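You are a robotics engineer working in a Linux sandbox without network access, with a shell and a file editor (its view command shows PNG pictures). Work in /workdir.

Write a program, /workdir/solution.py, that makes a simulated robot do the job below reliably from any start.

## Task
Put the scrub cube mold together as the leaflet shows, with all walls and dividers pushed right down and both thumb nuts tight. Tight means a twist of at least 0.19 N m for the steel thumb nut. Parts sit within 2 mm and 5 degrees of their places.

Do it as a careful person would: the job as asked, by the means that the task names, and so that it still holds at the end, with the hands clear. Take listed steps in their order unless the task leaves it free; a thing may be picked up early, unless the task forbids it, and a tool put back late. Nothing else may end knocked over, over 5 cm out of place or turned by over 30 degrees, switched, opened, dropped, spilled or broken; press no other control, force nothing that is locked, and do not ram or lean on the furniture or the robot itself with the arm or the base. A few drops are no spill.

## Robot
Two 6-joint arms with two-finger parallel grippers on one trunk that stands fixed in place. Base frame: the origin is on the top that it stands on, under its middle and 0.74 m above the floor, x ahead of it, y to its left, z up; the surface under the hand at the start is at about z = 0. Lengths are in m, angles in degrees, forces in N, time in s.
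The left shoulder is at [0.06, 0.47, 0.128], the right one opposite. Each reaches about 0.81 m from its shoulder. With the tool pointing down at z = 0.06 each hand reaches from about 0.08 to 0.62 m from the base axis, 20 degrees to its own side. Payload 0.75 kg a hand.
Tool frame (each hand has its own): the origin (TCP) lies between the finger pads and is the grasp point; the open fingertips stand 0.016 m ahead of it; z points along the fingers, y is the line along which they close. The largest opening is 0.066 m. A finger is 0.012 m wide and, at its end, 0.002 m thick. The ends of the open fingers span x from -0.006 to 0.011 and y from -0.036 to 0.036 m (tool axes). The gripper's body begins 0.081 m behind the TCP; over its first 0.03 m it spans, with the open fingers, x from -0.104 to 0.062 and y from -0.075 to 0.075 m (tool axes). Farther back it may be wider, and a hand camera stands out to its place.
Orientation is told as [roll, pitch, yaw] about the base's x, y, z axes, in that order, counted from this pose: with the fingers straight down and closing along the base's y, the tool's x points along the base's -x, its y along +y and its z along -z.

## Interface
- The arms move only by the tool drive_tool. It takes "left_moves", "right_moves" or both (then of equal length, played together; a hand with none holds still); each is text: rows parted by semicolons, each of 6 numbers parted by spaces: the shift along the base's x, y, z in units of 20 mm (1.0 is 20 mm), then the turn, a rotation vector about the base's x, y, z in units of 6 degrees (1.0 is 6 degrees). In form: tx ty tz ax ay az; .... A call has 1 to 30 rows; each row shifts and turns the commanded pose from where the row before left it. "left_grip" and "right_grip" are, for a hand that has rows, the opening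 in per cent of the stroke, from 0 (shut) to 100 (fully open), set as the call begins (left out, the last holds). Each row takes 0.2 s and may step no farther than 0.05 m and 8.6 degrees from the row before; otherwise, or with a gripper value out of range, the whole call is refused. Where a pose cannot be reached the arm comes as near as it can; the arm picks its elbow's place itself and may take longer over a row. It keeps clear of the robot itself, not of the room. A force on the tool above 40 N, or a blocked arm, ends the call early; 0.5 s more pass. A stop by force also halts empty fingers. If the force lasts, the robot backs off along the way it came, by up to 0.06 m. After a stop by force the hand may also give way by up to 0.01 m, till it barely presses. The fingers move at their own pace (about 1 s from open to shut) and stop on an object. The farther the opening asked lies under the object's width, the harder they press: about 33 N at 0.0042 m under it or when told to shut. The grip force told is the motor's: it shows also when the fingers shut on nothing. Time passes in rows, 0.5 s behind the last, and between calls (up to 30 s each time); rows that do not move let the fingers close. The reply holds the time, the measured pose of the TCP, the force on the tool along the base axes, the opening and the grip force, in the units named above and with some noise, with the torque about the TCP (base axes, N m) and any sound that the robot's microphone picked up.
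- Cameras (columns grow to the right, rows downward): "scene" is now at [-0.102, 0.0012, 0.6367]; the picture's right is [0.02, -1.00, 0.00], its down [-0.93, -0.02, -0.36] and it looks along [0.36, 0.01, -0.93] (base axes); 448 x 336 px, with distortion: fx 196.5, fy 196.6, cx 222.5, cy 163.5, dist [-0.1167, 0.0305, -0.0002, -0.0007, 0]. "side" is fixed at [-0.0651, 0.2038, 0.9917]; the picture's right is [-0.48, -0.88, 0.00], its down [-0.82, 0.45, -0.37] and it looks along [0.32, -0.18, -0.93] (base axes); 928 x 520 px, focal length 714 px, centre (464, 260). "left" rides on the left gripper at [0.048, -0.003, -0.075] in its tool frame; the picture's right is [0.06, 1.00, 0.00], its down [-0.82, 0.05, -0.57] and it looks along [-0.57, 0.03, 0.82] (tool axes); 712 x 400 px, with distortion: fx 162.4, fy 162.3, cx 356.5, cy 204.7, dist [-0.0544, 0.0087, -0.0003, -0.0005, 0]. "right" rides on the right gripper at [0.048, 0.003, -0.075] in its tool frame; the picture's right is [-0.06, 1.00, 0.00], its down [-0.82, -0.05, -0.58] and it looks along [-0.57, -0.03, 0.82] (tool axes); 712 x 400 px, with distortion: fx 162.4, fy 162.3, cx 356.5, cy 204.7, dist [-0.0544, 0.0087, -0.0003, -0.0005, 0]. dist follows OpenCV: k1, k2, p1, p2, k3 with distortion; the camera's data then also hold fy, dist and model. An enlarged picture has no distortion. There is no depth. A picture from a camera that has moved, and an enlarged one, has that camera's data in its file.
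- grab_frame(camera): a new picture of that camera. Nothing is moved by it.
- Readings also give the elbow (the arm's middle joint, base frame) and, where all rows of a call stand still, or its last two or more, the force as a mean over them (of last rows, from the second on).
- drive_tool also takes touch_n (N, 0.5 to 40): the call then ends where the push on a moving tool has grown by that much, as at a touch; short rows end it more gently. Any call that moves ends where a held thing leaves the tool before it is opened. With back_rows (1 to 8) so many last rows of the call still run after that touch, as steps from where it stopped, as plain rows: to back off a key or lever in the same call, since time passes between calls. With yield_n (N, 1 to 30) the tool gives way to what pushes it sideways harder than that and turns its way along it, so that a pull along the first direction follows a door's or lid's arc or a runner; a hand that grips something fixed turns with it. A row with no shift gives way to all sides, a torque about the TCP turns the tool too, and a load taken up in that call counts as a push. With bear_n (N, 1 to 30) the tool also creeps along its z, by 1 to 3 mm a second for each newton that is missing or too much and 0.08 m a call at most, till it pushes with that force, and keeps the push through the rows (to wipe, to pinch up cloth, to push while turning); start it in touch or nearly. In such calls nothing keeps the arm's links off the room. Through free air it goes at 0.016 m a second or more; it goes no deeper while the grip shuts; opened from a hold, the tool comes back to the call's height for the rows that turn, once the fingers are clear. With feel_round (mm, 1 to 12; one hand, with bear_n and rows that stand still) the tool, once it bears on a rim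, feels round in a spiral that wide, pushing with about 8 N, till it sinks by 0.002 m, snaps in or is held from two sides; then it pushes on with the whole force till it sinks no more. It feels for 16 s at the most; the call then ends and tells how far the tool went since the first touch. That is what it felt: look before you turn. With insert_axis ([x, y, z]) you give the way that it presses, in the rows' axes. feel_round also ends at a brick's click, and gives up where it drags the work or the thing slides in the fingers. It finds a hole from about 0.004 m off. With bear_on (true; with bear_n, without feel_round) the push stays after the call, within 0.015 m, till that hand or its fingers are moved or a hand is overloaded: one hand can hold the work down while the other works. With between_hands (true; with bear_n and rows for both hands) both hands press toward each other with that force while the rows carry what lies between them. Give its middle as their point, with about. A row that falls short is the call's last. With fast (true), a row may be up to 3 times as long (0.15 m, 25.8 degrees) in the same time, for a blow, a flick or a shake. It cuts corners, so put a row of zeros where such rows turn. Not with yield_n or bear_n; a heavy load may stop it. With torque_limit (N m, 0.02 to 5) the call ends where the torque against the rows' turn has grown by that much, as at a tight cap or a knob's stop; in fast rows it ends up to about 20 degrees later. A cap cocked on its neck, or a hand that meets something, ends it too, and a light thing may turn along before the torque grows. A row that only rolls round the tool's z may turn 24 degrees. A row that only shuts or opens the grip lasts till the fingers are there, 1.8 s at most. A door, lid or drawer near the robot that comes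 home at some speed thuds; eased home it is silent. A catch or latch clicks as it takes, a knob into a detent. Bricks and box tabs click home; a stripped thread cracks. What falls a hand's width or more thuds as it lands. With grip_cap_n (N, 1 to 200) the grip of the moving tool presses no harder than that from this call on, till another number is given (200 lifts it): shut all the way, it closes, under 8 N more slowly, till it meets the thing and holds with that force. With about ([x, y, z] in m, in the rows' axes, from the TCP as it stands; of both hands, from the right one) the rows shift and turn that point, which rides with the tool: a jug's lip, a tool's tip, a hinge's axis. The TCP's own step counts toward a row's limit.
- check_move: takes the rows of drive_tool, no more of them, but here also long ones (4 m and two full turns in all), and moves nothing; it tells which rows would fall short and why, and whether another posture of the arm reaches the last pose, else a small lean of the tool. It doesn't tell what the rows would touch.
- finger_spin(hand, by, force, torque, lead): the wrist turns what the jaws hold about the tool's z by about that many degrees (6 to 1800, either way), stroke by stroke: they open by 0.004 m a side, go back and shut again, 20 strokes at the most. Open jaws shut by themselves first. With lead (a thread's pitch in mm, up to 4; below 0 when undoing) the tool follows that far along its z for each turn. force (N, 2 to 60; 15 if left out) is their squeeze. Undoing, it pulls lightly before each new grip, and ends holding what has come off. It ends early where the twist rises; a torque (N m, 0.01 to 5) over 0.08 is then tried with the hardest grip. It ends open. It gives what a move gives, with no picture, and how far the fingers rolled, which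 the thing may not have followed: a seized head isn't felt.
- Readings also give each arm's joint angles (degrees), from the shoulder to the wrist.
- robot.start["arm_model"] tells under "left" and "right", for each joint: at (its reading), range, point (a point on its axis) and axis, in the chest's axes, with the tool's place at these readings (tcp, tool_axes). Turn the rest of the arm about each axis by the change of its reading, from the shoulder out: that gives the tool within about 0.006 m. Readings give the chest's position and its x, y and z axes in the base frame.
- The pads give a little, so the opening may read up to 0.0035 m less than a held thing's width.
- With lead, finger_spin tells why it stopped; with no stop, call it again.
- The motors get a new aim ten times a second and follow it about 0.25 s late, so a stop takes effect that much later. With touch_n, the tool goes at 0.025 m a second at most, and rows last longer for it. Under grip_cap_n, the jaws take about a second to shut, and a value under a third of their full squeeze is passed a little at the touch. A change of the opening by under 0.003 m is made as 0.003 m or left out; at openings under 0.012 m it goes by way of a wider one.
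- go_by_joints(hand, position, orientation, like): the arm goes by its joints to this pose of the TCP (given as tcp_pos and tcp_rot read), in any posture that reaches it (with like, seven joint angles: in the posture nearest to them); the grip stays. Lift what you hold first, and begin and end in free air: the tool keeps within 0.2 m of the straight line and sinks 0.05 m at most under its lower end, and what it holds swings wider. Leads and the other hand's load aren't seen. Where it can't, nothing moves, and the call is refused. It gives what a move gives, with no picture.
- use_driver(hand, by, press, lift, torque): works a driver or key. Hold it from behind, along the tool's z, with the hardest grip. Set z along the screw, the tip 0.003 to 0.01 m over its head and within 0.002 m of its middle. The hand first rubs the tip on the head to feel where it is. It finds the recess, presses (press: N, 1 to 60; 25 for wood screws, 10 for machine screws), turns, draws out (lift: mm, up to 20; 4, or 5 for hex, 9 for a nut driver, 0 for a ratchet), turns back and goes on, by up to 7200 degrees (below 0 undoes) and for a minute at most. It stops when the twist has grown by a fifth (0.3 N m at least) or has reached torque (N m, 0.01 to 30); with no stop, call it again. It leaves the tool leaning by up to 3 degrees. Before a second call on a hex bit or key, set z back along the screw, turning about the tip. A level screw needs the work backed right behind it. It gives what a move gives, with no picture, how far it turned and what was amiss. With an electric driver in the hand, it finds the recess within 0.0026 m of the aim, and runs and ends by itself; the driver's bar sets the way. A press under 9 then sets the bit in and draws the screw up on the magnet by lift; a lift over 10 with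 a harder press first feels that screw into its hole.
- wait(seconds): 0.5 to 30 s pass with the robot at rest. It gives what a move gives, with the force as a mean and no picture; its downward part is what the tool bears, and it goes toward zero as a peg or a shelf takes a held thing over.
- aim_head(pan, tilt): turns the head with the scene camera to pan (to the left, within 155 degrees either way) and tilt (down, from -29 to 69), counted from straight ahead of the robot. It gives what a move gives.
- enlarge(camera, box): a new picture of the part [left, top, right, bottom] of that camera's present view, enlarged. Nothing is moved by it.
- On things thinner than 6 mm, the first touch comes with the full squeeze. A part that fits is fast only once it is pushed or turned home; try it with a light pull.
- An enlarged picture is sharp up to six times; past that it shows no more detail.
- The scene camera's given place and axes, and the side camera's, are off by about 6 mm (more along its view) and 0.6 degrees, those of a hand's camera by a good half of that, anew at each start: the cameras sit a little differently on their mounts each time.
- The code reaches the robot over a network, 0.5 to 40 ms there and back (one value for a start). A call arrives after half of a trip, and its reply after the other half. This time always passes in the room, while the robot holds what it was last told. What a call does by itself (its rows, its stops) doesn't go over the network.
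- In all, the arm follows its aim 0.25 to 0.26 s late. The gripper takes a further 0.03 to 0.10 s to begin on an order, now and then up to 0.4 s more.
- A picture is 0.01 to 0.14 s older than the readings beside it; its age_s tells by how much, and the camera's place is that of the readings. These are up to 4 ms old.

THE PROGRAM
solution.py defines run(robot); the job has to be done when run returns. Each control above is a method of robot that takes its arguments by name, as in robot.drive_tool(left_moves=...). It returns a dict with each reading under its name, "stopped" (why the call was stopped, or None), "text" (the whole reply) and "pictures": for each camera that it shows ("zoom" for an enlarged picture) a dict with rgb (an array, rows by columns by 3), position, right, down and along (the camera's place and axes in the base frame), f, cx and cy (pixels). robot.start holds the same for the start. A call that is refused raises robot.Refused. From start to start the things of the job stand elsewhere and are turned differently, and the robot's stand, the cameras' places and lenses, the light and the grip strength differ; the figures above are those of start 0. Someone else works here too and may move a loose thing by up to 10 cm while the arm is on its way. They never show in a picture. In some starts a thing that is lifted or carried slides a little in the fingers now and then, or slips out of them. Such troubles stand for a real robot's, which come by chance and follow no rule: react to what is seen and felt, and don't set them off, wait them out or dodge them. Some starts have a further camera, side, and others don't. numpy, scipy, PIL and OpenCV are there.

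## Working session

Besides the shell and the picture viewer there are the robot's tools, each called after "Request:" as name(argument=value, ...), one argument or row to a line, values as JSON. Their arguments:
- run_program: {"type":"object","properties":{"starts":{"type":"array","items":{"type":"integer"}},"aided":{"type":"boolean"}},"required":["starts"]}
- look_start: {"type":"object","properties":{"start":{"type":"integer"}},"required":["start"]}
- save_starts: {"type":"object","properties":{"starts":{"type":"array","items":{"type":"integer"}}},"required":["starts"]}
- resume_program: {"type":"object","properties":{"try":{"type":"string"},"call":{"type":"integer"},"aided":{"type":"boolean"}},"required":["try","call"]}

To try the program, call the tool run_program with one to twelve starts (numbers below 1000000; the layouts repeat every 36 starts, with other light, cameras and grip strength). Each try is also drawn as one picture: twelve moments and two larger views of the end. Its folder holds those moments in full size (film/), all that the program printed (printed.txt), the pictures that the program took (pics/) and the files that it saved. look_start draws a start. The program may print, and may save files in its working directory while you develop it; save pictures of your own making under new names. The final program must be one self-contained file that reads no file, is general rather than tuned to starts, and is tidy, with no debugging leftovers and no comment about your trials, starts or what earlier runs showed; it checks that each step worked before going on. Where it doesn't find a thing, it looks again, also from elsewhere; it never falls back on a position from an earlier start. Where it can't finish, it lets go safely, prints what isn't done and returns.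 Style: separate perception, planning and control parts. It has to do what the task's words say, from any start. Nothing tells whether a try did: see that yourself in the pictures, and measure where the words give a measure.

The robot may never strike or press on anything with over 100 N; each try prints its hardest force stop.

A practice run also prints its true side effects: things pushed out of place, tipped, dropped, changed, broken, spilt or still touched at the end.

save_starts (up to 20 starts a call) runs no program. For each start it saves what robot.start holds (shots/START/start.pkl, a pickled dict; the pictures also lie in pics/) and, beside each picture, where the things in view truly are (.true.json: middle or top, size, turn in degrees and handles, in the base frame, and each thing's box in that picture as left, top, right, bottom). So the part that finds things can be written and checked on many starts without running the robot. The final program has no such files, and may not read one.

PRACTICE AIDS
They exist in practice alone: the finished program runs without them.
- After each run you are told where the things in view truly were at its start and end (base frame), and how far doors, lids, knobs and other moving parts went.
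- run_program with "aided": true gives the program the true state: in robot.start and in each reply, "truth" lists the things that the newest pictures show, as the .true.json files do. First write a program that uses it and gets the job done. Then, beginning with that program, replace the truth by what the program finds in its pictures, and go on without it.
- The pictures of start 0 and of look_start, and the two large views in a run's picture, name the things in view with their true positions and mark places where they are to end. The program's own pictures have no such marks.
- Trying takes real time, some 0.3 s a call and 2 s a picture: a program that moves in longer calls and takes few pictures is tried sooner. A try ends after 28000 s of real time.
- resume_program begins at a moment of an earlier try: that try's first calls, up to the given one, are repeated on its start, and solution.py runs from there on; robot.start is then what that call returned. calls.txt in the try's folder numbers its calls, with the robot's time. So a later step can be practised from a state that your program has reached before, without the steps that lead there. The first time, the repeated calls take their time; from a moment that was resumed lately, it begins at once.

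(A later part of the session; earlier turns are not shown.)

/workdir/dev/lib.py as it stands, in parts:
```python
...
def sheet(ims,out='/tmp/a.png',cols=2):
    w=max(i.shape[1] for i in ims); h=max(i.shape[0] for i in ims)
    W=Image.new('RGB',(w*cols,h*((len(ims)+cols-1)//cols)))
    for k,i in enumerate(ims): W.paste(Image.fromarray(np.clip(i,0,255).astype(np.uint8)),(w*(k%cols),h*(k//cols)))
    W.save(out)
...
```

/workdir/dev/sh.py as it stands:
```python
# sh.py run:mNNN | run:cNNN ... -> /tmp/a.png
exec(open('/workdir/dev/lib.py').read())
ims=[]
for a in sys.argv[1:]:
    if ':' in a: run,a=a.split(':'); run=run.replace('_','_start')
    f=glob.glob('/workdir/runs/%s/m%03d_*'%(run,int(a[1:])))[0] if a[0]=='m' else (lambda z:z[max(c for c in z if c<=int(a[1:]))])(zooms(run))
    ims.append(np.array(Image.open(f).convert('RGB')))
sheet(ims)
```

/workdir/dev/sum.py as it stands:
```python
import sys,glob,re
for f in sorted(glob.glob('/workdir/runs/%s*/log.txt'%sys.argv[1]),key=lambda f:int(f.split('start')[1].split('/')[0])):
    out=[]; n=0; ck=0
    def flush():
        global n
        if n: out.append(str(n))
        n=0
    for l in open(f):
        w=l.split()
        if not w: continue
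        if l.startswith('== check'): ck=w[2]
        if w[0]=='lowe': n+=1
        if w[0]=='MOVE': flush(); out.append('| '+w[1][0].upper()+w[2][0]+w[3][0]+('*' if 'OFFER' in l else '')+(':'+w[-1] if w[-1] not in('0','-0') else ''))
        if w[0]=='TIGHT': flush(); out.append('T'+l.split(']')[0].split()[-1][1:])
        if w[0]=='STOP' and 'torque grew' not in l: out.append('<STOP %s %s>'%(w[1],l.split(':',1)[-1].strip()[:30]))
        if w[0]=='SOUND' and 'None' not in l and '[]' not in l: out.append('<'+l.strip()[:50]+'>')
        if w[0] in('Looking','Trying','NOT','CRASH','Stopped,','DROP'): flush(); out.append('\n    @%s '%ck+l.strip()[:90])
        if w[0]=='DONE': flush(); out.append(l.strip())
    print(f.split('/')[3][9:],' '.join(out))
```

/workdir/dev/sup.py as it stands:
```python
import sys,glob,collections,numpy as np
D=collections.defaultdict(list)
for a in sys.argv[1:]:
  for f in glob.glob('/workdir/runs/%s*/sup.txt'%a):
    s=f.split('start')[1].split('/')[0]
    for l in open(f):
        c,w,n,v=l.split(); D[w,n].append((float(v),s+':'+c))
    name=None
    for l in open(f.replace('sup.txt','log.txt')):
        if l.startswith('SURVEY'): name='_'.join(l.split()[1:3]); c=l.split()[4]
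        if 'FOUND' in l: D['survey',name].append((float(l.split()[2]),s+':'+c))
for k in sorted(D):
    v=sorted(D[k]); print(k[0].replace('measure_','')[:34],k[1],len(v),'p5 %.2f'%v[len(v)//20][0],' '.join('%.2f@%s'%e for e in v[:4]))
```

Request:
run_program(
  starts=[111,215,237,234,207,254,219,204,272,202,261,17],
  aided=true,
)

```text
start 111: the program ran to its end; ended at 738 s after 818 calls; force stops 0; side effects: none; picture: runs/048_start111/film.png
truly, at the start (base frame, m): long mold wall middle [0.382, 0.307, 0.029], turned -90.0 degrees; short mold wall middle [0.257, 0.307, 0.027], turned -90.0 degrees; long divider middle [0.341, -0.15, 0.031], turned -90.0 degrees; long mold wall middle [0.32, 0.307, 0.029], turned -90.0 degrees; short mold wall middle [0.175, 0.355, 0.027], turned 165.0 degrees; long divider middle [0.386, -0.15, 0.031], turned -90.0 degrees; short divider middle [0.208, -0.15, 0.031], turned -90.0 degrees; short divider middle [0.253, -0.15, 0.031], turned -90.0 degrees; short divider middle [0.296, -0.15, 0.031], turned -90.0 degrees; steel thumb nut middle [0.371, 0.084, 0.017], turned -108.0 degrees; steel thumb nut middle [0.388, 0.134, 0.017], turned -121.0 degrees; mold leaflet middle [0.526, 0.092, 0.133], turned -91.0 degrees; mold base middle [0.257, 0.075, 0.043], turned -90.0 degrees; mold parts board middle [0.287, 0.075, 0.011], turned -90.0 degrees
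truly, at the end (base frame, m): long mold wall middle [0.193, 0.076, 0.045], turned 89.0 degrees; short mold wall middle [0.257, 0.149, 0.047], turned -1.0 degrees; long divider middle [0.239, 0.075, 0.051], turned -91.0 degrees; long mold wall middle [0.319, 0.074, 0.045], turned -91.0 degrees; short mold wall middle [0.255, 0.0, 0.047], turned 179.0 degrees; long divider middle [0.274, 0.074, 0.051], turned -91.0 degrees; short divider middle [0.257, 0.11, 0.051], turned -1.0 degrees; short divider middle [0.257, 0.074, 0.051], turned -1.0 degrees; short divider middle [0.256, 0.04, 0.051], turned -1.0 degrees; steel thumb nut middle [0.191, 0.094, 0.073], turned -12.0 degrees; steel thumb nut middle [0.322, 0.057, 0.073], turned -54.0 degrees

start 215: the program ran to its end; ended at 839 s after 929 calls; force stops 0; side effects: none; picture: runs/048_start215/film.png
truly, at the start (base frame, m): long mold wall middle [0.382, 0.307, 0.029], turned -90.0 degrees; short mold wall middle [0.257, 0.254, 0.027], turned 88.0 degrees; long divider middle [0.341, -0.15, 0.031], turned -90.0 degrees; long mold wall middle [0.32, 0.307, 0.029], turned -90.0 degrees; short mold wall middle [0.14, 0.325, 0.026], turned 179.0 degrees; long divider middle [0.386, -0.15, 0.031], turned -90.0 degrees; short divider middle [0.208, -0.15, 0.031], turned -90.0 degrees; short divider middle [0.253, -0.15, 0.031], turned -90.0 degrees; short divider middle [0.296, -0.15, 0.031], turned -90.0 degrees; steel thumb nut middle [0.384, 0.04, 0.017], turned 0.0 degrees; steel thumb nut middle [0.384, 0.11, 0.017], turned 0.0 degrees; mold leaflet middle [0.522, 0.052, 0.133], turned -90.0 degrees; mold base middle [0.257, 0.075, 0.043], turned -90.0 degrees; mold parts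 board middle [0.287, 0.075, 0.011], turned -90.0 degrees
truly, at the end (base frame, m): long mold wall middle [0.193, 0.078, 0.045], turned 91.0 degrees; short mold wall middle [0.257, 0.004, 0.047], turned -179.0 degrees; long divider middle [0.273, 0.079, 0.051], turned 91.0 degrees; long mold wall middle [0.319, 0.08, 0.045], turned -89.0 degrees; short mold wall middle [0.254, 0.154, 0.047], turned 1.0 degrees; long divider middle [0.238, 0.078, 0.051], turned -89.0 degrees; short divider middle [0.256, 0.079, 0.051], turned -179.0 degrees; short divider middle [0.257, 0.044, 0.051], turned 1.0 degrees; short divider middle [0.255, 0.114, 0.051], turned 1.0 degrees; steel thumb nut middle [0.189, 0.094, 0.073], turned 20.0 degrees; steel thumb nut middle [0.322, 0.062, 0.073], turned -103.0 degrees

start 237: the program ran to its end; ended at 807 s after 833 calls; force stops 0; side effects: none; picture: runs/048_start237/film.png
truly, at the start (base frame, m): long mold wall middle [0.382, 0.307, 0.029], turned -90.0 degrees; short mold wall middle [0.255, 0.263, 0.027], turned 73.0 degrees; long divider middle [0.341, -0.15, 0.031], turned -90.0 degrees; long mold wall middle [0.32, 0.307, 0.029], turned -90.0 degrees; short mold wall middle [0.068, 0.162, 0.018], turned -118.0 degrees; long divider middle [0.386, -0.15, 0.031], turned -90.0 degrees; short divider middle [0.208, -0.15, 0.031], turned -90.0 degrees; short divider middle [0.253, -0.15, 0.031], turned -90.0 degrees; short divider middle [0.296, -0.15, 0.031], turned -90.0 degrees; steel thumb nut middle [0.384, 0.04, 0.017], turned 0.0 degrees; steel thumb nut middle [0.384, 0.11, 0.017], turned 0.0 degrees; mold base middle [0.257, 0.075, 0.043], turned -90.0 degrees; mold parts board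 middle [0.287, 0.075, 0.011], turned -90.0 degrees; mold leaflet middle [0.529, 0.076, 0.133], turned -90.0 degrees
truly, at the end (base frame, m): long mold wall middle [0.32, 0.075, 0.045], turned -90.0 degrees; short mold wall middle [0.258, 0.0, 0.047], turned -180.0 degrees; long divider middle [0.275, 0.075, 0.051], turned 90.0 degrees; long mold wall middle [0.194, 0.075, 0.045], turned 90.0 degrees; short mold wall middle [0.257, 0.15, 0.047], turned 0.0 degrees; long divider middle [0.24, 0.075, 0.051], turned -90.0 degrees; short divider middle [0.257, 0.075, 0.051], turned 0.0 degrees; short divider middle [0.257, 0.11, 0.051], turned 0.0 degrees; short divider middle [0.257, 0.04, 0.051], turned 0.0 degrees; steel thumb nut middle [0.191, 0.093, 0.073], turned 20.0 degrees; steel thumb nut middle [0.323, 0.058, 0.073], turned -11.0 degrees

start 234: the program ran to its end; ended at 698 s after 794 calls; force stops 0; side effects: none; picture: runs/048_start234/film.png
truly, at the start (base frame, m): long mold wall middle [0.382, 0.307, 0.029], turned -90.0 degrees; short mold wall middle [0.25, 0.257, 0.027], turned -105.0 degrees; long divider middle [0.341, -0.15, 0.031], turned -90.0 degrees; long mold wall middle [0.32, 0.307, 0.029], turned -90.0 degrees; short mold wall middle [0.116, 0.265, 0.023], turned -37.0 degrees; long divider middle [0.386, -0.15, 0.031], turned -90.0 degrees; short divider middle [0.208, -0.15, 0.031], turned -90.0 degrees; short divider middle [0.253, -0.15, 0.031], turned -90.0 degrees; short divider middle [0.296, -0.15, 0.031], turned -90.0 degrees; steel thumb nut middle [0.37, 0.045, 0.017], turned 3.0 degrees; steel thumb nut middle [0.384, 0.11, 0.017], turned 0.0 degrees; mold base middle [0.257, 0.075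, 0.043], turned -90.0 degrees; mold parts board middle [0.287, 0.075, 0.011], turned -90.0 degrees; mold leaflet middle [0.527, 0.078, 0.133], turned -89.0 degrees
truly, at the end (base frame, m): long mold wall middle [0.194, 0.074, 0.045], turned 91.0 degrees; short mold wall middle [0.258, 0.0, 0.047], turned -179.0 degrees; long divider middle [0.24, 0.075, 0.051], turned 91.0 degrees; long mold wall middle [0.32, 0.076, 0.045], turned -89.0 degrees; short mold wall middle [0.257, 0.15, 0.047], turned 1.0 degrees; long divider middle [0.275, 0.075, 0.051], turned -89.0 degrees; short divider middle [0.257, 0.075, 0.051], turned 1.0 degrees; short divider middle [0.257, 0.11, 0.051], turned 1.0 degrees; short divider middle [0.258, 0.04, 0.051], turned 1.0 degrees; steel thumb nut middle [0.323, 0.058, 0.073], turned -7.0 degrees; steel thumb nut middle [0.191, 0.092, 0.073], turned -14.0 degrees

start 207: the program ran to its end; ended at 863 s after 1001 calls; force stops 0; side effects: none; picture: runs/048_start207/film.png
truly, at the start (base frame, m): long mold wall middle [0.432, 0.357, 0.029], turned -90.0 degrees; short mold wall middle [0.307, 0.357, 0.027], turned -90.0 degrees; long divider middle [0.391, -0.1, 0.031], turned -90.0 degrees; long mold wall middle [0.37, 0.357, 0.029], turned -90.0 degrees; short mold wall middle [0.198, 0.343, 0.027], turned 27.0 degrees; long divider middle [0.436, -0.1, 0.031], turned -90.0 degrees; short divider middle [0.258, -0.1, 0.031], turned -90.0 degrees; short divider middle [0.303, -0.1, 0.031], turned -90.0 degrees; short divider middle [0.346, -0.1, 0.031], turned -90.0 degrees; steel thumb nut middle [0.442, 0.156, 0.017], turned 82.0 degrees; steel thumb nut middle [0.443, 0.225, 0.017],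 turned 64.0 degrees; mold base middle [0.307, 0.125, 0.043], turned -90.0 degrees; mold parts board middle [0.337, 0.125, 0.011], turned -90.0 degrees; mold leaflet middle [0.57, 0.125, 0.133], turned -90.0 degrees
truly, at the end (base frame, m): long mold wall middle [0.243, 0.126, 0.045], turned 90.0 degrees; short mold wall middle [0.306, 0.201, 0.047], turned 0.0 degrees; long divider middle [0.323, 0.126, 0.051], turned -90.0 degrees; long mold wall middle [0.369, 0.126, 0.045], turned -90.0 degrees; short mold wall middle [0.306, 0.051, 0.047], turned -180.0 degrees; long divider middle [0.288, 0.126, 0.051], turned -90.0 degrees; short divider middle [0.306, 0.126, 0.051], turned 0.0 degrees; short divider middle [0.306, 0.161, 0.051], turned 0.0 degrees; short divider middle [0.306, 0.091, 0.051], turned 0.0 degrees; steel thumb nut middle [0.372, 0.109, 0.073], turned -71.0 degrees; steel thumb nut middle [0.24, 0.144, 0.073], turned 167.0 degrees

start 254: the program ran to its end; ended at 713 s after 766 calls; force stops 0; side effects: none; picture: runs/048_start254/film.png
truly, at the start (base frame, m): long mold wall middle [0.382, 0.307, 0.029], turned -90.0 degrees; short mold wall middle [0.257, 0.307, 0.027], turned -90.0 degrees; long divider middle [0.341, -0.15, 0.031], turned -90.0 degrees; long mold wall middle [0.32, 0.307, 0.029], turned -90.0 degrees; short mold wall middle [0.029, 0.197, 0.018], turned -87.0 degrees; long divider middle [0.386, -0.15, 0.031], turned -90.0 degrees; short divider middle [0.208, -0.15, 0.031], turned -90.0 degrees; short divider middle [0.253, -0.15, 0.031], turned -90.0 degrees; short divider middle [0.296, -0.15, 0.031], turned -90.0 degrees; steel thumb nut middle [0.395, 0.029, 0.017], turned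 163.0 degrees; steel thumb nut middle [0.385, 0.168, 0.017], turned -22.0 degrees; mold leaflet middle [0.52, 0.075, 0.133], turned -90.0 degrees; mold base middle [0.257, 0.075, 0.043], turned -90.0 degrees; mold parts board middle [0.287, 0.075, 0.011], turned -90.0 degrees
truly, at the end (base frame, m): long mold wall middle [0.191, 0.08, 0.045], turned 90.0 degrees; short mold wall middle [0.254, 0.155, 0.047], turned 0.0 degrees; long divider middle [0.236, 0.08, 0.051], turned 90.0 degrees; long mold wall middle [0.317, 0.081, 0.045], turned -90.0 degrees; short mold wall middle [0.254, 0.006, 0.047], turned -180.0 degrees; long divider middle [0.271, 0.081, 0.051], turned -90.0 degrees; short divider middle [0.254, 0.116, 0.051], turned 0.0 degrees; short divider middle [0.254, 0.08, 0.051], turned 0.0 degrees; short divider middle [0.254, 0.046, 0.051], turned 0.0 degrees; steel thumb nut middle [0.188, 0.098, 0.073], turned -178.0 degrees; steel thumb nut middle [0.32, 0.063, 0.073], turned -94.0 degrees

start 219: the program ran to its end; ended at 826 s after 874 calls; force stops 0; side effects: none; picture: runs/048_start219/film.png
truly, at the start (base frame, m): long mold wall middle [0.382, 0.307, 0.029], turned -90.0 degrees; short mold wall middle [0.257, 0.307, 0.027], turned -90.0 degrees; long divider middle [0.341, -0.15, 0.031], turned -90.0 degrees; long mold wall middle [0.32, 0.307, 0.029], turned -90.0 degrees; short mold wall middle [0.175, 0.355, 0.027], turned 165.0 degrees; long divider middle [0.386, -0.15, 0.031], turned -90.0 degrees; short divider middle [0.208, -0.15, 0.031], turned -90.0 degrees; short divider middle [0.253, -0.15, 0.031], turned -90.0 degrees; short divider middle [0.296, -0.15, 0.031], turned -90.0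 degrees; steel thumb nut middle [0.371, 0.084, 0.017], turned -108.0 degrees; steel thumb nut middle [0.388, 0.134, 0.017], turned -121.0 degrees; mold base middle [0.257, 0.075, 0.043], turned -90.0 degrees; mold parts board middle [0.287, 0.075, 0.011], turned -90.0 degrees; mold leaflet middle [0.526, 0.092, 0.133], turned -91.0 degrees
truly, at the end (base frame, m): long mold wall middle [0.319, 0.078, 0.045], turned -90.0 degrees; short mold wall middle [0.256, 0.003, 0.047], turned -180.0 degrees; long divider middle [0.239, 0.077, 0.051], turned 90.0 degrees; long mold wall middle [0.193, 0.077, 0.045], turned 90.0 degrees; short mold wall middle [0.256, 0.152, 0.047], turned 0.0 degrees; long divider middle [0.274, 0.077, 0.051], turned -90.0 degrees; short divider middle [0.256, 0.113, 0.051], turned 0.0 degrees; short divider middle [0.256, 0.077, 0.051], turned 0.0 degrees; short divider middle [0.256, 0.043, 0.051], turned 0.0 degrees; steel thumb nut middle [0.322, 0.06, 0.073], turned -134.0 degrees; steel thumb nut middle [0.19, 0.095, 0.073], turned -145.0 degrees

start 204: the program ran to its end; ended at 732 s after 791 calls; force stops 0; side effects: none; picture: runs/048_start204/film.png
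truly, at the start (base frame, m): long mold wall middle [0.432, 0.357, 0.029], turned -90.0 degrees; short mold wall middle [0.307, 0.357, 0.027], turned -90.0 degrees; long divider middle [0.391, -0.1, 0.031], turned -90.0 degrees; long mold wall middle [0.37, 0.357, 0.029], turned -90.0 degrees; short mold wall middle [0.22, 0.419, 0.027], turned 41.0 degrees; long divider middle [0.436, -0.1, 0.031], turned -90.0 degrees; short divider middle [0.258, -0.1, 0.031], turned -90.0 degrees; short divider middle [0.303, -0.1, 0.031], turned -90.0 degrees; short divider middle [0.346, -0.1, 0.031], turned -90.0 degrees; steel thumb nut middle [0.434, 0.09, 0.017], turned 0.0 degrees; steel thumb nut middle [0.434, 0.16, 0.017], turned 0.0 degrees; mold base middle [0.307, 0.125, 0.043], turned -90.0 degrees; mold parts board middle [0.337, 0.125, 0.011], turned -90.0 degrees; mold leaflet middle [0.577, 0.122, 0.133], turned -92.0 degrees
truly, at the end (base frame, m): long mold wall middle [0.242, 0.126, 0.045], turned 90.0 degrees; short mold wall middle [0.305, 0.201, 0.047], turned 0.0 degrees; long divider middle [0.322, 0.127, 0.051], turned -90.0 degrees; long mold wall middle [0.369, 0.127, 0.045], turned -89.0 degrees; short mold wall middle [0.305, 0.052, 0.047], turned -180.0 degrees; long divider middle [0.287, 0.126, 0.051], turned -90.0 degrees; short divider middle [0.305, 0.127, 0.051], turned 0.0 degrees; short divider middle [0.305, 0.162, 0.051], turned 0.0 degrees; short divider middle [0.305, 0.092, 0.051], turned 0.0 degrees; steel thumb nut middle [0.372, 0.11, 0.073], turned -54.0 degrees; steel thumb nut middle [0.239, 0.144, 0.073], turned -88.0 degrees

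start 272: the program ran to its end; ended at 700 s after 783 calls; force stops 0; side effects: none; picture: runs/048_start272/film.png
truly, at the start (base frame, m): long mold wall middle [0.382, 0.307, 0.029], turned -90.0 degrees; short mold wall middle [0.245, 0.297, 0.027], turned 70.0 degrees; long divider middle [0.341, -0.15, 0.031], turned -90.0 degrees; long mold wall middle [0.32, 0.307, 0.029], turned -90.0 degrees; short mold wall middle [0.085, 0.264, 0.018], turned 84.0 degrees; long divider middle [0.386, -0.15, 0.031], turned -90.0 degrees; short divider middle [0.208, -0.15, 0.031], turned -90.0 degrees; short divider middle [0.253, -0.15, 0.031], turned -90.0 degrees; short divider middle [0.296, -0.15, 0.031], turned -90.0 degrees; steel thumb nut middle [0.384, 0.04, 0.017], turned 0.0 degrees; steel thumb nut middle [0.384, 0.11, 0.017], turned 0.0 degrees; mold leaflet middle [0.52, 0.075, 0.133], turned -90.0 degrees; mold base middle [0.257, 0.075, 0.043], turned -90.0 degrees; mold parts board middle [0.287, 0.075, 0.011], turned -90.0 degrees
truly, at the end (base frame, m): long mold wall middle [0.194, 0.074, 0.045], turned 90.0 degrees; short mold wall middle [0.257, 0.149, 0.047], turned 0.0 degrees; long divider middle [0.24, 0.074, 0.051], turned 90.0 degrees; long mold wall middle [0.32, 0.074, 0.045], turned -90.0 degrees; short mold wall middle [0.258, -0.001, 0.047], turned -180.0 degrees; long divider middle [0.275, 0.074, 0.051], turned -90.0 degrees; short divider middle [0.257, 0.109, 0.051], turned 0.0 degrees; short divider middle [0.258, 0.074, 0.051], turned 0.0 degrees; short divider middle [0.258, 0.039, 0.051], turned 0.0 degrees; steel thumb nut middle [0.323, 0.057, 0.073], turned -41.0 degrees; steel thumb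 nut middle [0.191, 0.092, 0.073], turned -171.0 degrees

start 202: the program ran to its end; ended at 755 s after 828 calls; force stops 0; side effects: none; picture: runs/048_start202/film.png
truly, at the start (base frame, m): long mold wall middle [0.382, 0.307, 0.029], turned -90.0 degrees; short mold wall middle [0.28, 0.27, 0.027], turned 99.0 degrees; long divider middle [0.341, -0.15, 0.031], turned -90.0 degrees; long mold wall middle [0.32, 0.307, 0.029], turned -90.0 degrees; short mold wall middle [0.12, 0.326, 0.023], turned 146.0 degrees; long divider middle [0.386, -0.15, 0.031], turned -90.0 degrees; short divider middle [0.208, -0.15, 0.031], turned -90.0 degrees; short divider middle [0.253, -0.15, 0.031], turned -90.0 degrees; short divider middle [0.296, -0.15, 0.031], turned -90.0 degrees; steel thumb nut middle [0.384, 0.04, 0.017], turned 0.0 degrees; steel thumb nut middle [0.384, 0.098, 0.017], turned -171.0 degrees; mold leaflet middle [0.527, 0.06, 0.133], turned -90.0 degrees; mold base middle [0.257, 0.075, 0.043], turned -90.0 degrees; mold parts board middle [0.287, 0.075, 0.011], turned -90.0 degrees
truly, at the end (base frame, m): long mold wall middle [0.187, 0.084, 0.045], turned 91.0 degrees; short mold wall middle [0.252, 0.011, 0.047], turned -179.0 degrees; long divider middle [0.268, 0.086, 0.051], turned 91.0 degrees; long mold wall middle [0.313, 0.087, 0.045], turned -89.0 degrees; short mold wall middle [0.249, 0.16, 0.047], turned 1.0 degrees; long divider middle [0.233, 0.085, 0.051], turned -89.0 degrees; short divider middle [0.25, 0.12, 0.051], turned 1.0 degrees; short divider middle [0.25, 0.086, 0.051], turned 1.0 degrees; short divider middle [0.251, 0.05, 0.051], turned -179.0 degrees; steel thumb nut middle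 [0.184, 0.101, 0.073], turned 34.0 degrees; steel thumb nut middle [0.317, 0.069, 0.073], turned -45.0 degrees

start 261: the program ran to its end; ended at 695 s after 756 calls; force stops 0; side effects: none; picture: runs/048_start261/film.png
truly, at the start (base frame, m): long mold wall middle [0.382, 0.307, 0.029], turned -90.0 degrees; short mold wall middle [0.257, 0.307, 0.027], turned -90.0 degrees; long divider middle [0.341, -0.15, 0.031], turned -90.0 degrees; long mold wall middle [0.32, 0.307, 0.029], turned -90.0 degrees; short mold wall middle [0.169, 0.344, 0.027], turned -126.0 degrees; long divider middle [0.386, -0.15, 0.031], turned -90.0 degrees; short divider middle [0.208, -0.15, 0.031], turned -90.0 degrees; short divider middle [0.253, -0.15, 0.031], turned -90.0 degrees; short divider middle [0.296, -0.15, 0.031], turned -90.0 degrees; steel thumb nut middle [0.384, 0.04, 0.017], turned 0.0 degrees; steel thumb nut middle [0.384, 0.11, 0.017], turned 0.0 degrees; mold leaflet middle [0.526, 0.063, 0.133], turned -92.0 degrees; mold base middle [0.257, 0.075, 0.043], turned -90.0 degrees; mold parts board middle [0.287, 0.075, 0.011], turned -90.0 degrees
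truly, at the end (base frame, m): long mold wall middle [0.193, 0.076, 0.045], turned 89.0 degrees; short mold wall middle [0.257, 0.15, 0.047], turned -1.0 degrees; long divider middle [0.274, 0.075, 0.051], turned 90.0 degrees; long mold wall middle [0.32, 0.075, 0.045], turned -90.0 degrees; short mold wall middle [0.256, 0.001, 0.047], turned 180.0 degrees; long divider middle [0.239, 0.076, 0.051], turned -90.0 degrees; short divider middle [0.257, 0.111, 0.051], turned -1.0 degrees; short divider middle [0.257, 0.075, 0.051], turned -1.0 degrees; short divider middle [0.256, 0.041, 0.051], turned -1.0 degrees; steel thumb nut middle [0.191, 0.094, 0.073], turned 148.0 degrees; steel thumb nut middle [0.322, 0.058, 0.073], turned -24.0 degrees

start 17: the program ran to its end; ended at 739 s after 814 calls; force stops 0; side effects: none; picture: runs/048_start17/film.png
truly, at the start (base frame, m): long mold wall middle [0.432, 0.357, 0.029], turned -90.0 degrees; short mold wall middle [0.292, 0.321, 0.027], turned -106.0 degrees; long divider middle [0.391, -0.1, 0.031], turned -90.0 degrees; long mold wall middle [0.37, 0.357, 0.029], turned -90.0 degrees; short mold wall middle [0.242, 0.427, 0.027], turned 149.0 degrees; long divider middle [0.436, -0.1, 0.031], turned -90.0 degrees; short divider middle [0.258, -0.1, 0.031], turned -90.0 degrees; short divider middle [0.303, -0.1, 0.031], turned -90.0 degrees; short divider middle [0.346, -0.1, 0.031], turned -90.0 degrees; steel thumb nut middle [0.436, 0.074, 0.017], turned 21.0 degrees; steel thumb nut middle [0.431, 0.137, 0.017], turned 54.0 degrees; mold base middle [0.307, 0.125, 0.043], turned -90.0 degrees; mold parts board middle [0.337, 0.125, 0.011], turned -90.0 degrees; mold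 leaflet middle [0.574, 0.104, 0.133], turned -89.0 degrees
truly, at the end (base frame, m): long mold wall middle [0.243, 0.128, 0.045], turned 89.0 degrees; short mold wall middle [0.307, 0.202, 0.047], turned -1.0 degrees; long divider middle [0.324, 0.127, 0.051], turned -91.0 degrees; long mold wall middle [0.369, 0.126, 0.045], turned -91.0 degrees; short mold wall middle [0.305, 0.053, 0.047], turned 179.0 degrees; long divider middle [0.289, 0.127, 0.051], turned -91.0 degrees; short divider middle [0.306, 0.092, 0.051], turned -1.0 degrees; short divider middle [0.306, 0.127, 0.051], turned -1.0 degrees; short divider middle [0.306, 0.162, 0.051], turned -1.0 degrees; steel thumb nut middle [0.372, 0.108, 0.073], turned 3.0 degrees; steel thumb nut middle [0.24, 0.145, 0.073], turned -82.0 degrees
```

```bash
cd /workdir; python3 dev/sum.py 044; python3 dev/sup.py 044
```

```text
(no output)
```

```bash
cd /workdir; python3 dev/sum.py 048; python3 dev/sup.py 048
```

```text
17 | Lwl 9 | Lwl 7 | Swl 6 | Swl 7 | Tnl 4 T.35 | Tnl 3 T.41 | Ldr:25 8 | Ldl:30 7 | Sdl:15 7 | Sdl:20 7 | Sdl:25 6 DONE t=735
111 | Lwl 8 | Lwl 8 | Swl 6 | Swl 7 | Tnl 3 T.38 | Tnl 4 T.35 | Ldr:-10 7 | Ldr:15 6 | Sdr:10 7 | Sdl:25 7 | Sdl:30 6 DONE t=734
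202 | Lwl 7 | Lwl 8 | Swl 6 | Swl 8 | Tnl 3 T.35 | Tnl 7 T.34 | Ldr:15 6 | Ldr:15 7 | Sdr:15 6 | Sdl:25 7 | Sdl:30 6 DONE t=752
204 | Lwl 8 | Lwl 7 | Swl 8 | Swl 6 | Tnl 3 T.32 | Tnl 3 T.31 | Ldr:25 6 | Ldl:30 8 | Sdl:20 6 | Sdl:25 7 | Sdl:25 5 DONE t=728
207 | Lwl 9 | Lwl 7 | Swl 6 | Swl:20 6 | Tnl 
    @270 Trying again: the thumb nut is not seen in the fingers. 
    @270 Trying again: the thumb nut is not seen in the fingers. 6 T.37 | Tnl 4 T.33 | Ldr:25 10 | Ldl:30 7 | Sdl:20 
    @636 Trying again: the short divider is not seen in the fingers. 
    @636 Trying again: the short divider is not seen in the fingers. 
    @636 Looking afresh: the short divider is not seen in the fingers. | Sdl:-15 
    @706 Trying again: the short divider is not seen in the fingers. 6 | Sdl:25 
    @769 Trying again: the short divider is not seen in the fingers. 
    @769 Trying again: the short divider is not seen in the fingers. 
    @769 Looking afresh: the short divider is not seen in the fingers. | Sdl:25 
    @827 Looking afresh: the short divider is not where it was. | Sdl:-20 
    @863 Trying again: the short divider is not seen in the fingers. 7 | Sdl:-25 
    @934 Trying again: the short divider is not seen in the fingers. 6 DONE t=858
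215 | Lwl 7 | Lwl 7 | Swl 6 | Swl 6 | Tnl 5 T.28 | Tnl 
    @375 Looking afresh: the thumb nut is not where it was. | Tnl <STOP 423 the held thing left the tool; > 
    @414 Looking afresh: stopped in row 3 (left hand): the held thing left the tool; the commanded  | Tnl 3 T.37 | Ldr:10 9 | Ldr:15 9 | Sdr:10 7 | Sdl:25 
    @766 Looking afresh: the short divider is not where it was. | Sdr:20 7 | Sdl:30 7 DONE t=835
219 | Lwl 
    @75 Looking afresh: the long wall is not where it was. | Lwl 7 | Lwl 7 | Swl 
    @197 Looking afresh: the short wall is not where it was. | Swl 6 | Swr* 6 | Tnl 3 T.32 | Tnl 4 T.4 | Ldr:10 8 | Ldr:15 7 | Sdr:10 8 | Sdl:25 6 | Sdl:30 6 DONE t=822
234 | Lwl 8 | Lwl 9 | Swl 6 | Swl 5 | Tnl 3 T.36 | Tnl 4 T.33 | Ldr:10 6 | Ldr:15 8 | Sdr:10 6 | Sdl:25 6 | Sdl:30 6 DONE t=694
237 | Lwl <STOP 85 the held thing left the tool; > 
    @75 Looking afresh: stopped in row 4 (left hand): the held thing left the tool; the commanded  | Lwl 7 | Lwl 6 | Swl 6 | Swl 6 | Tnl 3 T.33 | Tnl 3 T.37 | Ldr:10 7 | Ldr:15 7 | Sdr:10 9 | Sdl:25 6 | Sdl:30 
    @742 Looking afresh: the short divider is not where it was. | Sdl:30 6 DONE t=803
254 | Lwl 8 | Lwl 7 | Swl 6 | Swl 6 | Tnl 3 T.35 | Tnl 4 T.33 | Ldr:10 7 | Ldr:15 7 | Sdr:10 6 | Sdl:25 7 | Sdl:30 7 DONE t=709
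261 | Lwl 6 | Lwl 7 | Swl 5 | Swl:15 6 | Tnl 3 T.33 | Tnl 3 T.3 | Ldr:10 7 | Ldr:15 6 | Sdr:10 7 | Sdl:25 6 | Sdl:30 7 DONE t=691
272 | Lwl 7 | Lwl 8 | Swl 6 | Swl 7 | Tnl 3 T.32 | Tnl 3 T.36 | Ldr:10 8 | Ldr:15 7 | Sdr:10 6 | Sdl:25 7 | Sdl:30 7 DONE t=696
confirmed<side_views<board_views mold_base 20 p5 0.84 0.78@207:673 0.84@207:839 0.85@207:803 0.89@219:87
confirmed<side_views<side_views mold_base 1552 p5 0.89 0.54@215:853 0.58@215:858 0.59@215:866 0.62@215:849
find_kit<prepare<run1 mold_base 12 p5 0.71 0.71@17:8 0.91@207:8 0.93@272:8 0.96@202:8
find_mold<find_mold<insert mold_base 9 p5 0.94 0.94@207:952 0.94@207:791 0.94@207:884 0.95@207:786
find_mold<find_mold<insert parts_board 9 p5 0.56 0.56@207:290 0.56@207:295 0.64@207:656 0.64@207:884
find_mold<find_mold<look_afresh mold_base 10 p5 0.91 0.91@237:751 0.95@207:802 0.95@207:838 0.95@215:779
find_mold<find_mold<look_afresh parts_board 10 p5 0.63 0.63@207:802 0.63@207:672 0.64@207:838 0.83@237:92
hold long_divider 223 p5 0.91 0.84@204:559 0.86@111:562 0.87@207:594 0.88@111:524
hold long_wall 227 p5 0.93 0.70@207:142 0.72@207:137 0.75@207:144 0.78@207:151
hold short_divider 317 p5 0.85 0.39@207:658 0.39@207:663 0.43@207:793 0.43@207:788
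hold short_wall 199 p5 0.93 0.90@215:170 0.92@215:242 0.92@215:228 0.92@17:223
hold thumb_nut 138 p5 0.79 0.67@207:287 0.68@207:292 0.69@207:297 0.71@207:299
fingers - 24 p5 0.95 0.95@254:38 0.95@254:55 0.96@207:38 0.96@215:44
hand - 96 p5 0.83 0.79@17:61 0.80@17:44 0.81@17:64 0.82@17:47
mold<look<carry mold_base 133 p5 0.88 0.76@207:287 0.80@207:299 0.80@207:592 0.85@111:773
mold<look<inspect mold_base 132 p5 0.87 0.80@207:160 0.84@254:152 0.85@254:112 0.86@207:997
mold<look<lower mold_base 826 p5 0.89 0.80@207:411 0.81@207:980 0.82@207:421 0.82@207:416
mold<look<nut_height mold_base 219 p5 0.90 0.86@111:489 0.87@207:356 0.88@207:327 0.89@207:463
part<find_part<approach long_divider 24 p5 0.89 0.88@219:568 0.89@237:502 0.89@254:525 0.89@237:560
part<find_part<approach long_wall 26 p5 0.95 0.85@207:125 0.95@219:155 0.95@237:78 0.95@207:72
part<find_part<approach short_divider 41 p5 0.72 0.60@237:745 0.70@272:660 0.72@207:830 0.72@207:639
part<find_part<approach short_wall 26 p5 0.89 0.34@219:200 0.89@219:232 0.95@111:226 0.96@17:159
part<find_part<approach thumb_nut 26 p5 0.82 0.82@254:365 0.82@207:273 0.84@215:270 0.86@215:461
part<find_part<take long_divider 63 p5 0.92 0.83@111:516 0.88@254:527 0.90@254:469 0.92@111:579
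part<find_part<take long_wall 55 p5 0.90 0.26@219:80 0.82@207:127 0.90@207:129 0.92@111:126
part<find_part<take short_divider 111 p5 0.66 0.58@219:767 0.58@219:763 0.60@207:778 0.64@215:773
part<find_part<take short_wall 54 p5 0.94 0.93@219:236 0.94@215:166 0.94@219:302 0.95@219:234
part<find_part<take thumb_nut 70 p5 0.75 0.03@215:380 0.73@111:299 0.75@215:465 0.75@111:303
part<inspect<make long_divider 24 p5 0.91 0.91@17:633 0.91@254:580 0.92@272:603 0.92@237:615
part<inspect<make long_wall 24 p5 0.93 0.88@207:122 0.93@254:114 0.94@17:116 0.94@237:194
part<inspect<make short_divider 36 p5 0.95 0.95@111:758 0.95@237:831 0.96@272:715 0.96@254:705
part<inspect<make short_wall 24 p5 0.95 0.95@254:262 0.95@219:281 0.96@237:248 0.96@17:270
part<inspect<make thumb_nut 24 p5 0.91 0.76@207:495 0.91@207:388 0.91@215:558 0.92@237:497
part<nut_height<fasten thumb_nut 25 p5 0.94 0.90@111:501 0.94@272:469 0.95@219:557 0.96@254:454
part<nut_height<regrip thumb_nut 194 p5 0.94 0.89@254:430 0.91@254:291 0.91@215:540 0.92@207:479
survey long_divider 24 p5 0.87 0.86@237:c23..28 0.87@237:c23..28 0.89@111:c23..28 0.89@219:c23..28
survey long_wall 28 p5 0.89 0.89@202:c8..13 0.89@207:c8..13 0.90@111:c8..13 0.90@17:c8..13
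survey short_divider 46 p5 0.79 0.74@237:c28..41 0.76@237:c753..773 0.79@219:c28..41 0.80@215:c28..41
survey short_wall 26 p5 0.96 0.93@254:c13..18 0.96@207:c13..18 0.96@219:c208..229 0.97@111:c13..18
survey thumb_nut 26 p5 0.94 0.94@207:c18..23 0.94@219:c18..23 0.94@234:c18..23 0.94@237:c18..23
```

```bash
cd /workdir; grep -h -E "FAILED" runs/048_start207/log.txt | cut -c1-60 | head -5;  grep -h -E "FAILED" runs/048_start{237,219,215}/log.txt | cut -c1-100; cat > dev/shs.py <<'E'
exec(open('/workdir/dev/sh.py').read().replace('sheet(ims)','sheet([cv2.resize(i,(534,300),interpolation=cv2.INTER_AREA) if i.shape[1]>500 else cv2.resize(i,(400,300)) for i in ims],cols=3)'))
E
python3 dev/shs.py 048_207:c658 c142 c287 c778 048_237:c745 048_219:c763 048_215:c773 c853 048_17:c8
```

```text
  #68 hold FAILED [ 0.08  0.15 -0.00 | -0.01  0.00 -1.37] 0.
  #69 hold FAILED [ 0.08  0.15  0.00 | -0.00  0.00 -1.37] 0.
  #159 hold FAILED [ 0.00  0.00  0.00 |  0.00  0.00  0.00] 0
  #160 hold FAILED [ 0.00  0.00  0.00 |  0.00  0.00  0.00] 0
  #161 hold FAILED [ 0.00  0.00  0.00 |  0.00  0.00  0.00] 0
  #158 part FAILED [ 0.00  0.00  0.00 |  0.00  0.00  0.00] 0.60 0.60 84
  #13 part FAILED [ 0.00  0.00  0.00 |  0.00  0.00  0.00] 0.11 0.26 106
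  #40 part FAILED [ 0.00  0.00  0.00 |  0.00  0.00  0.00] 0.34 0.31 78
  #148 part FAILED [ 0.00  0.00  0.00 |  0.00  0.00  0.00] 0.58 0.58 91
  #150 part FAILED [ 0.00  0.00  0.00 |  0.00  0.00  0.00] 0.57 0.58 91
  #166 part FAILED [ 0.00  0.00  0.00 |  0.00  0.00  0.00] 0.68 0.70 91
  #76 part FAILED [ 0.00  0.00  0.00 |  0.00  0.00  0.00] 0.03 0.03 50
  #144 part FAILED [ 0.00  0.00  0.00 |  0.00  0.00  0.00] 0.64 0.63 88
```

View /tmp/a.png

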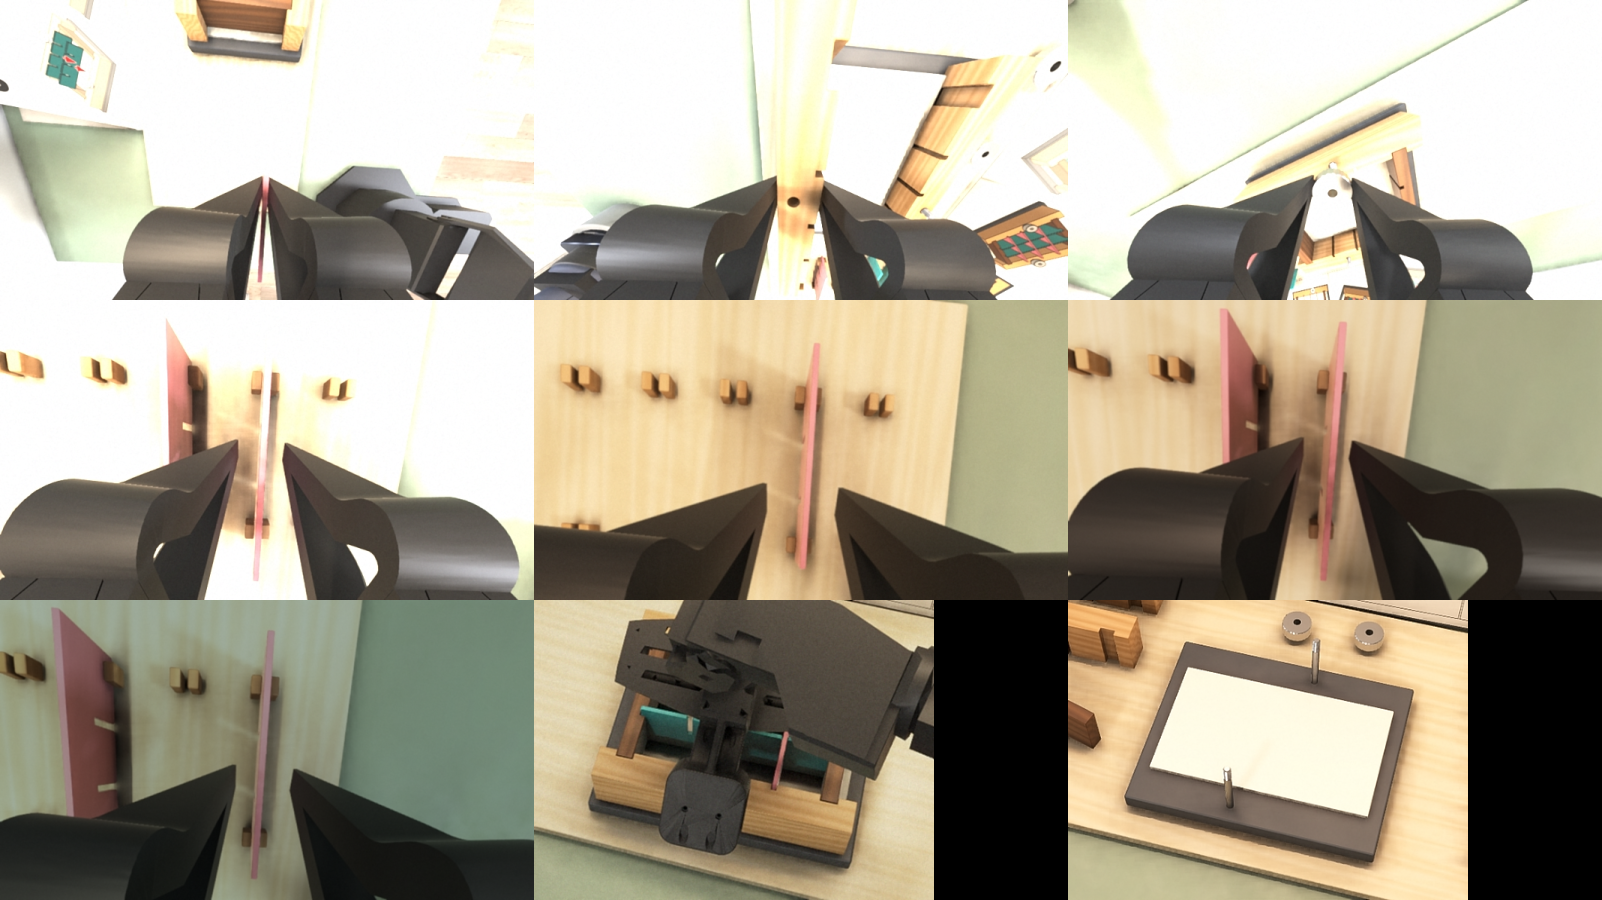

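```bash
cd /workdir; python3 dev/sh.py 048_237:m158 048_219:m148 048_215:m144 048_207:m159
```

```text
(no output)
```

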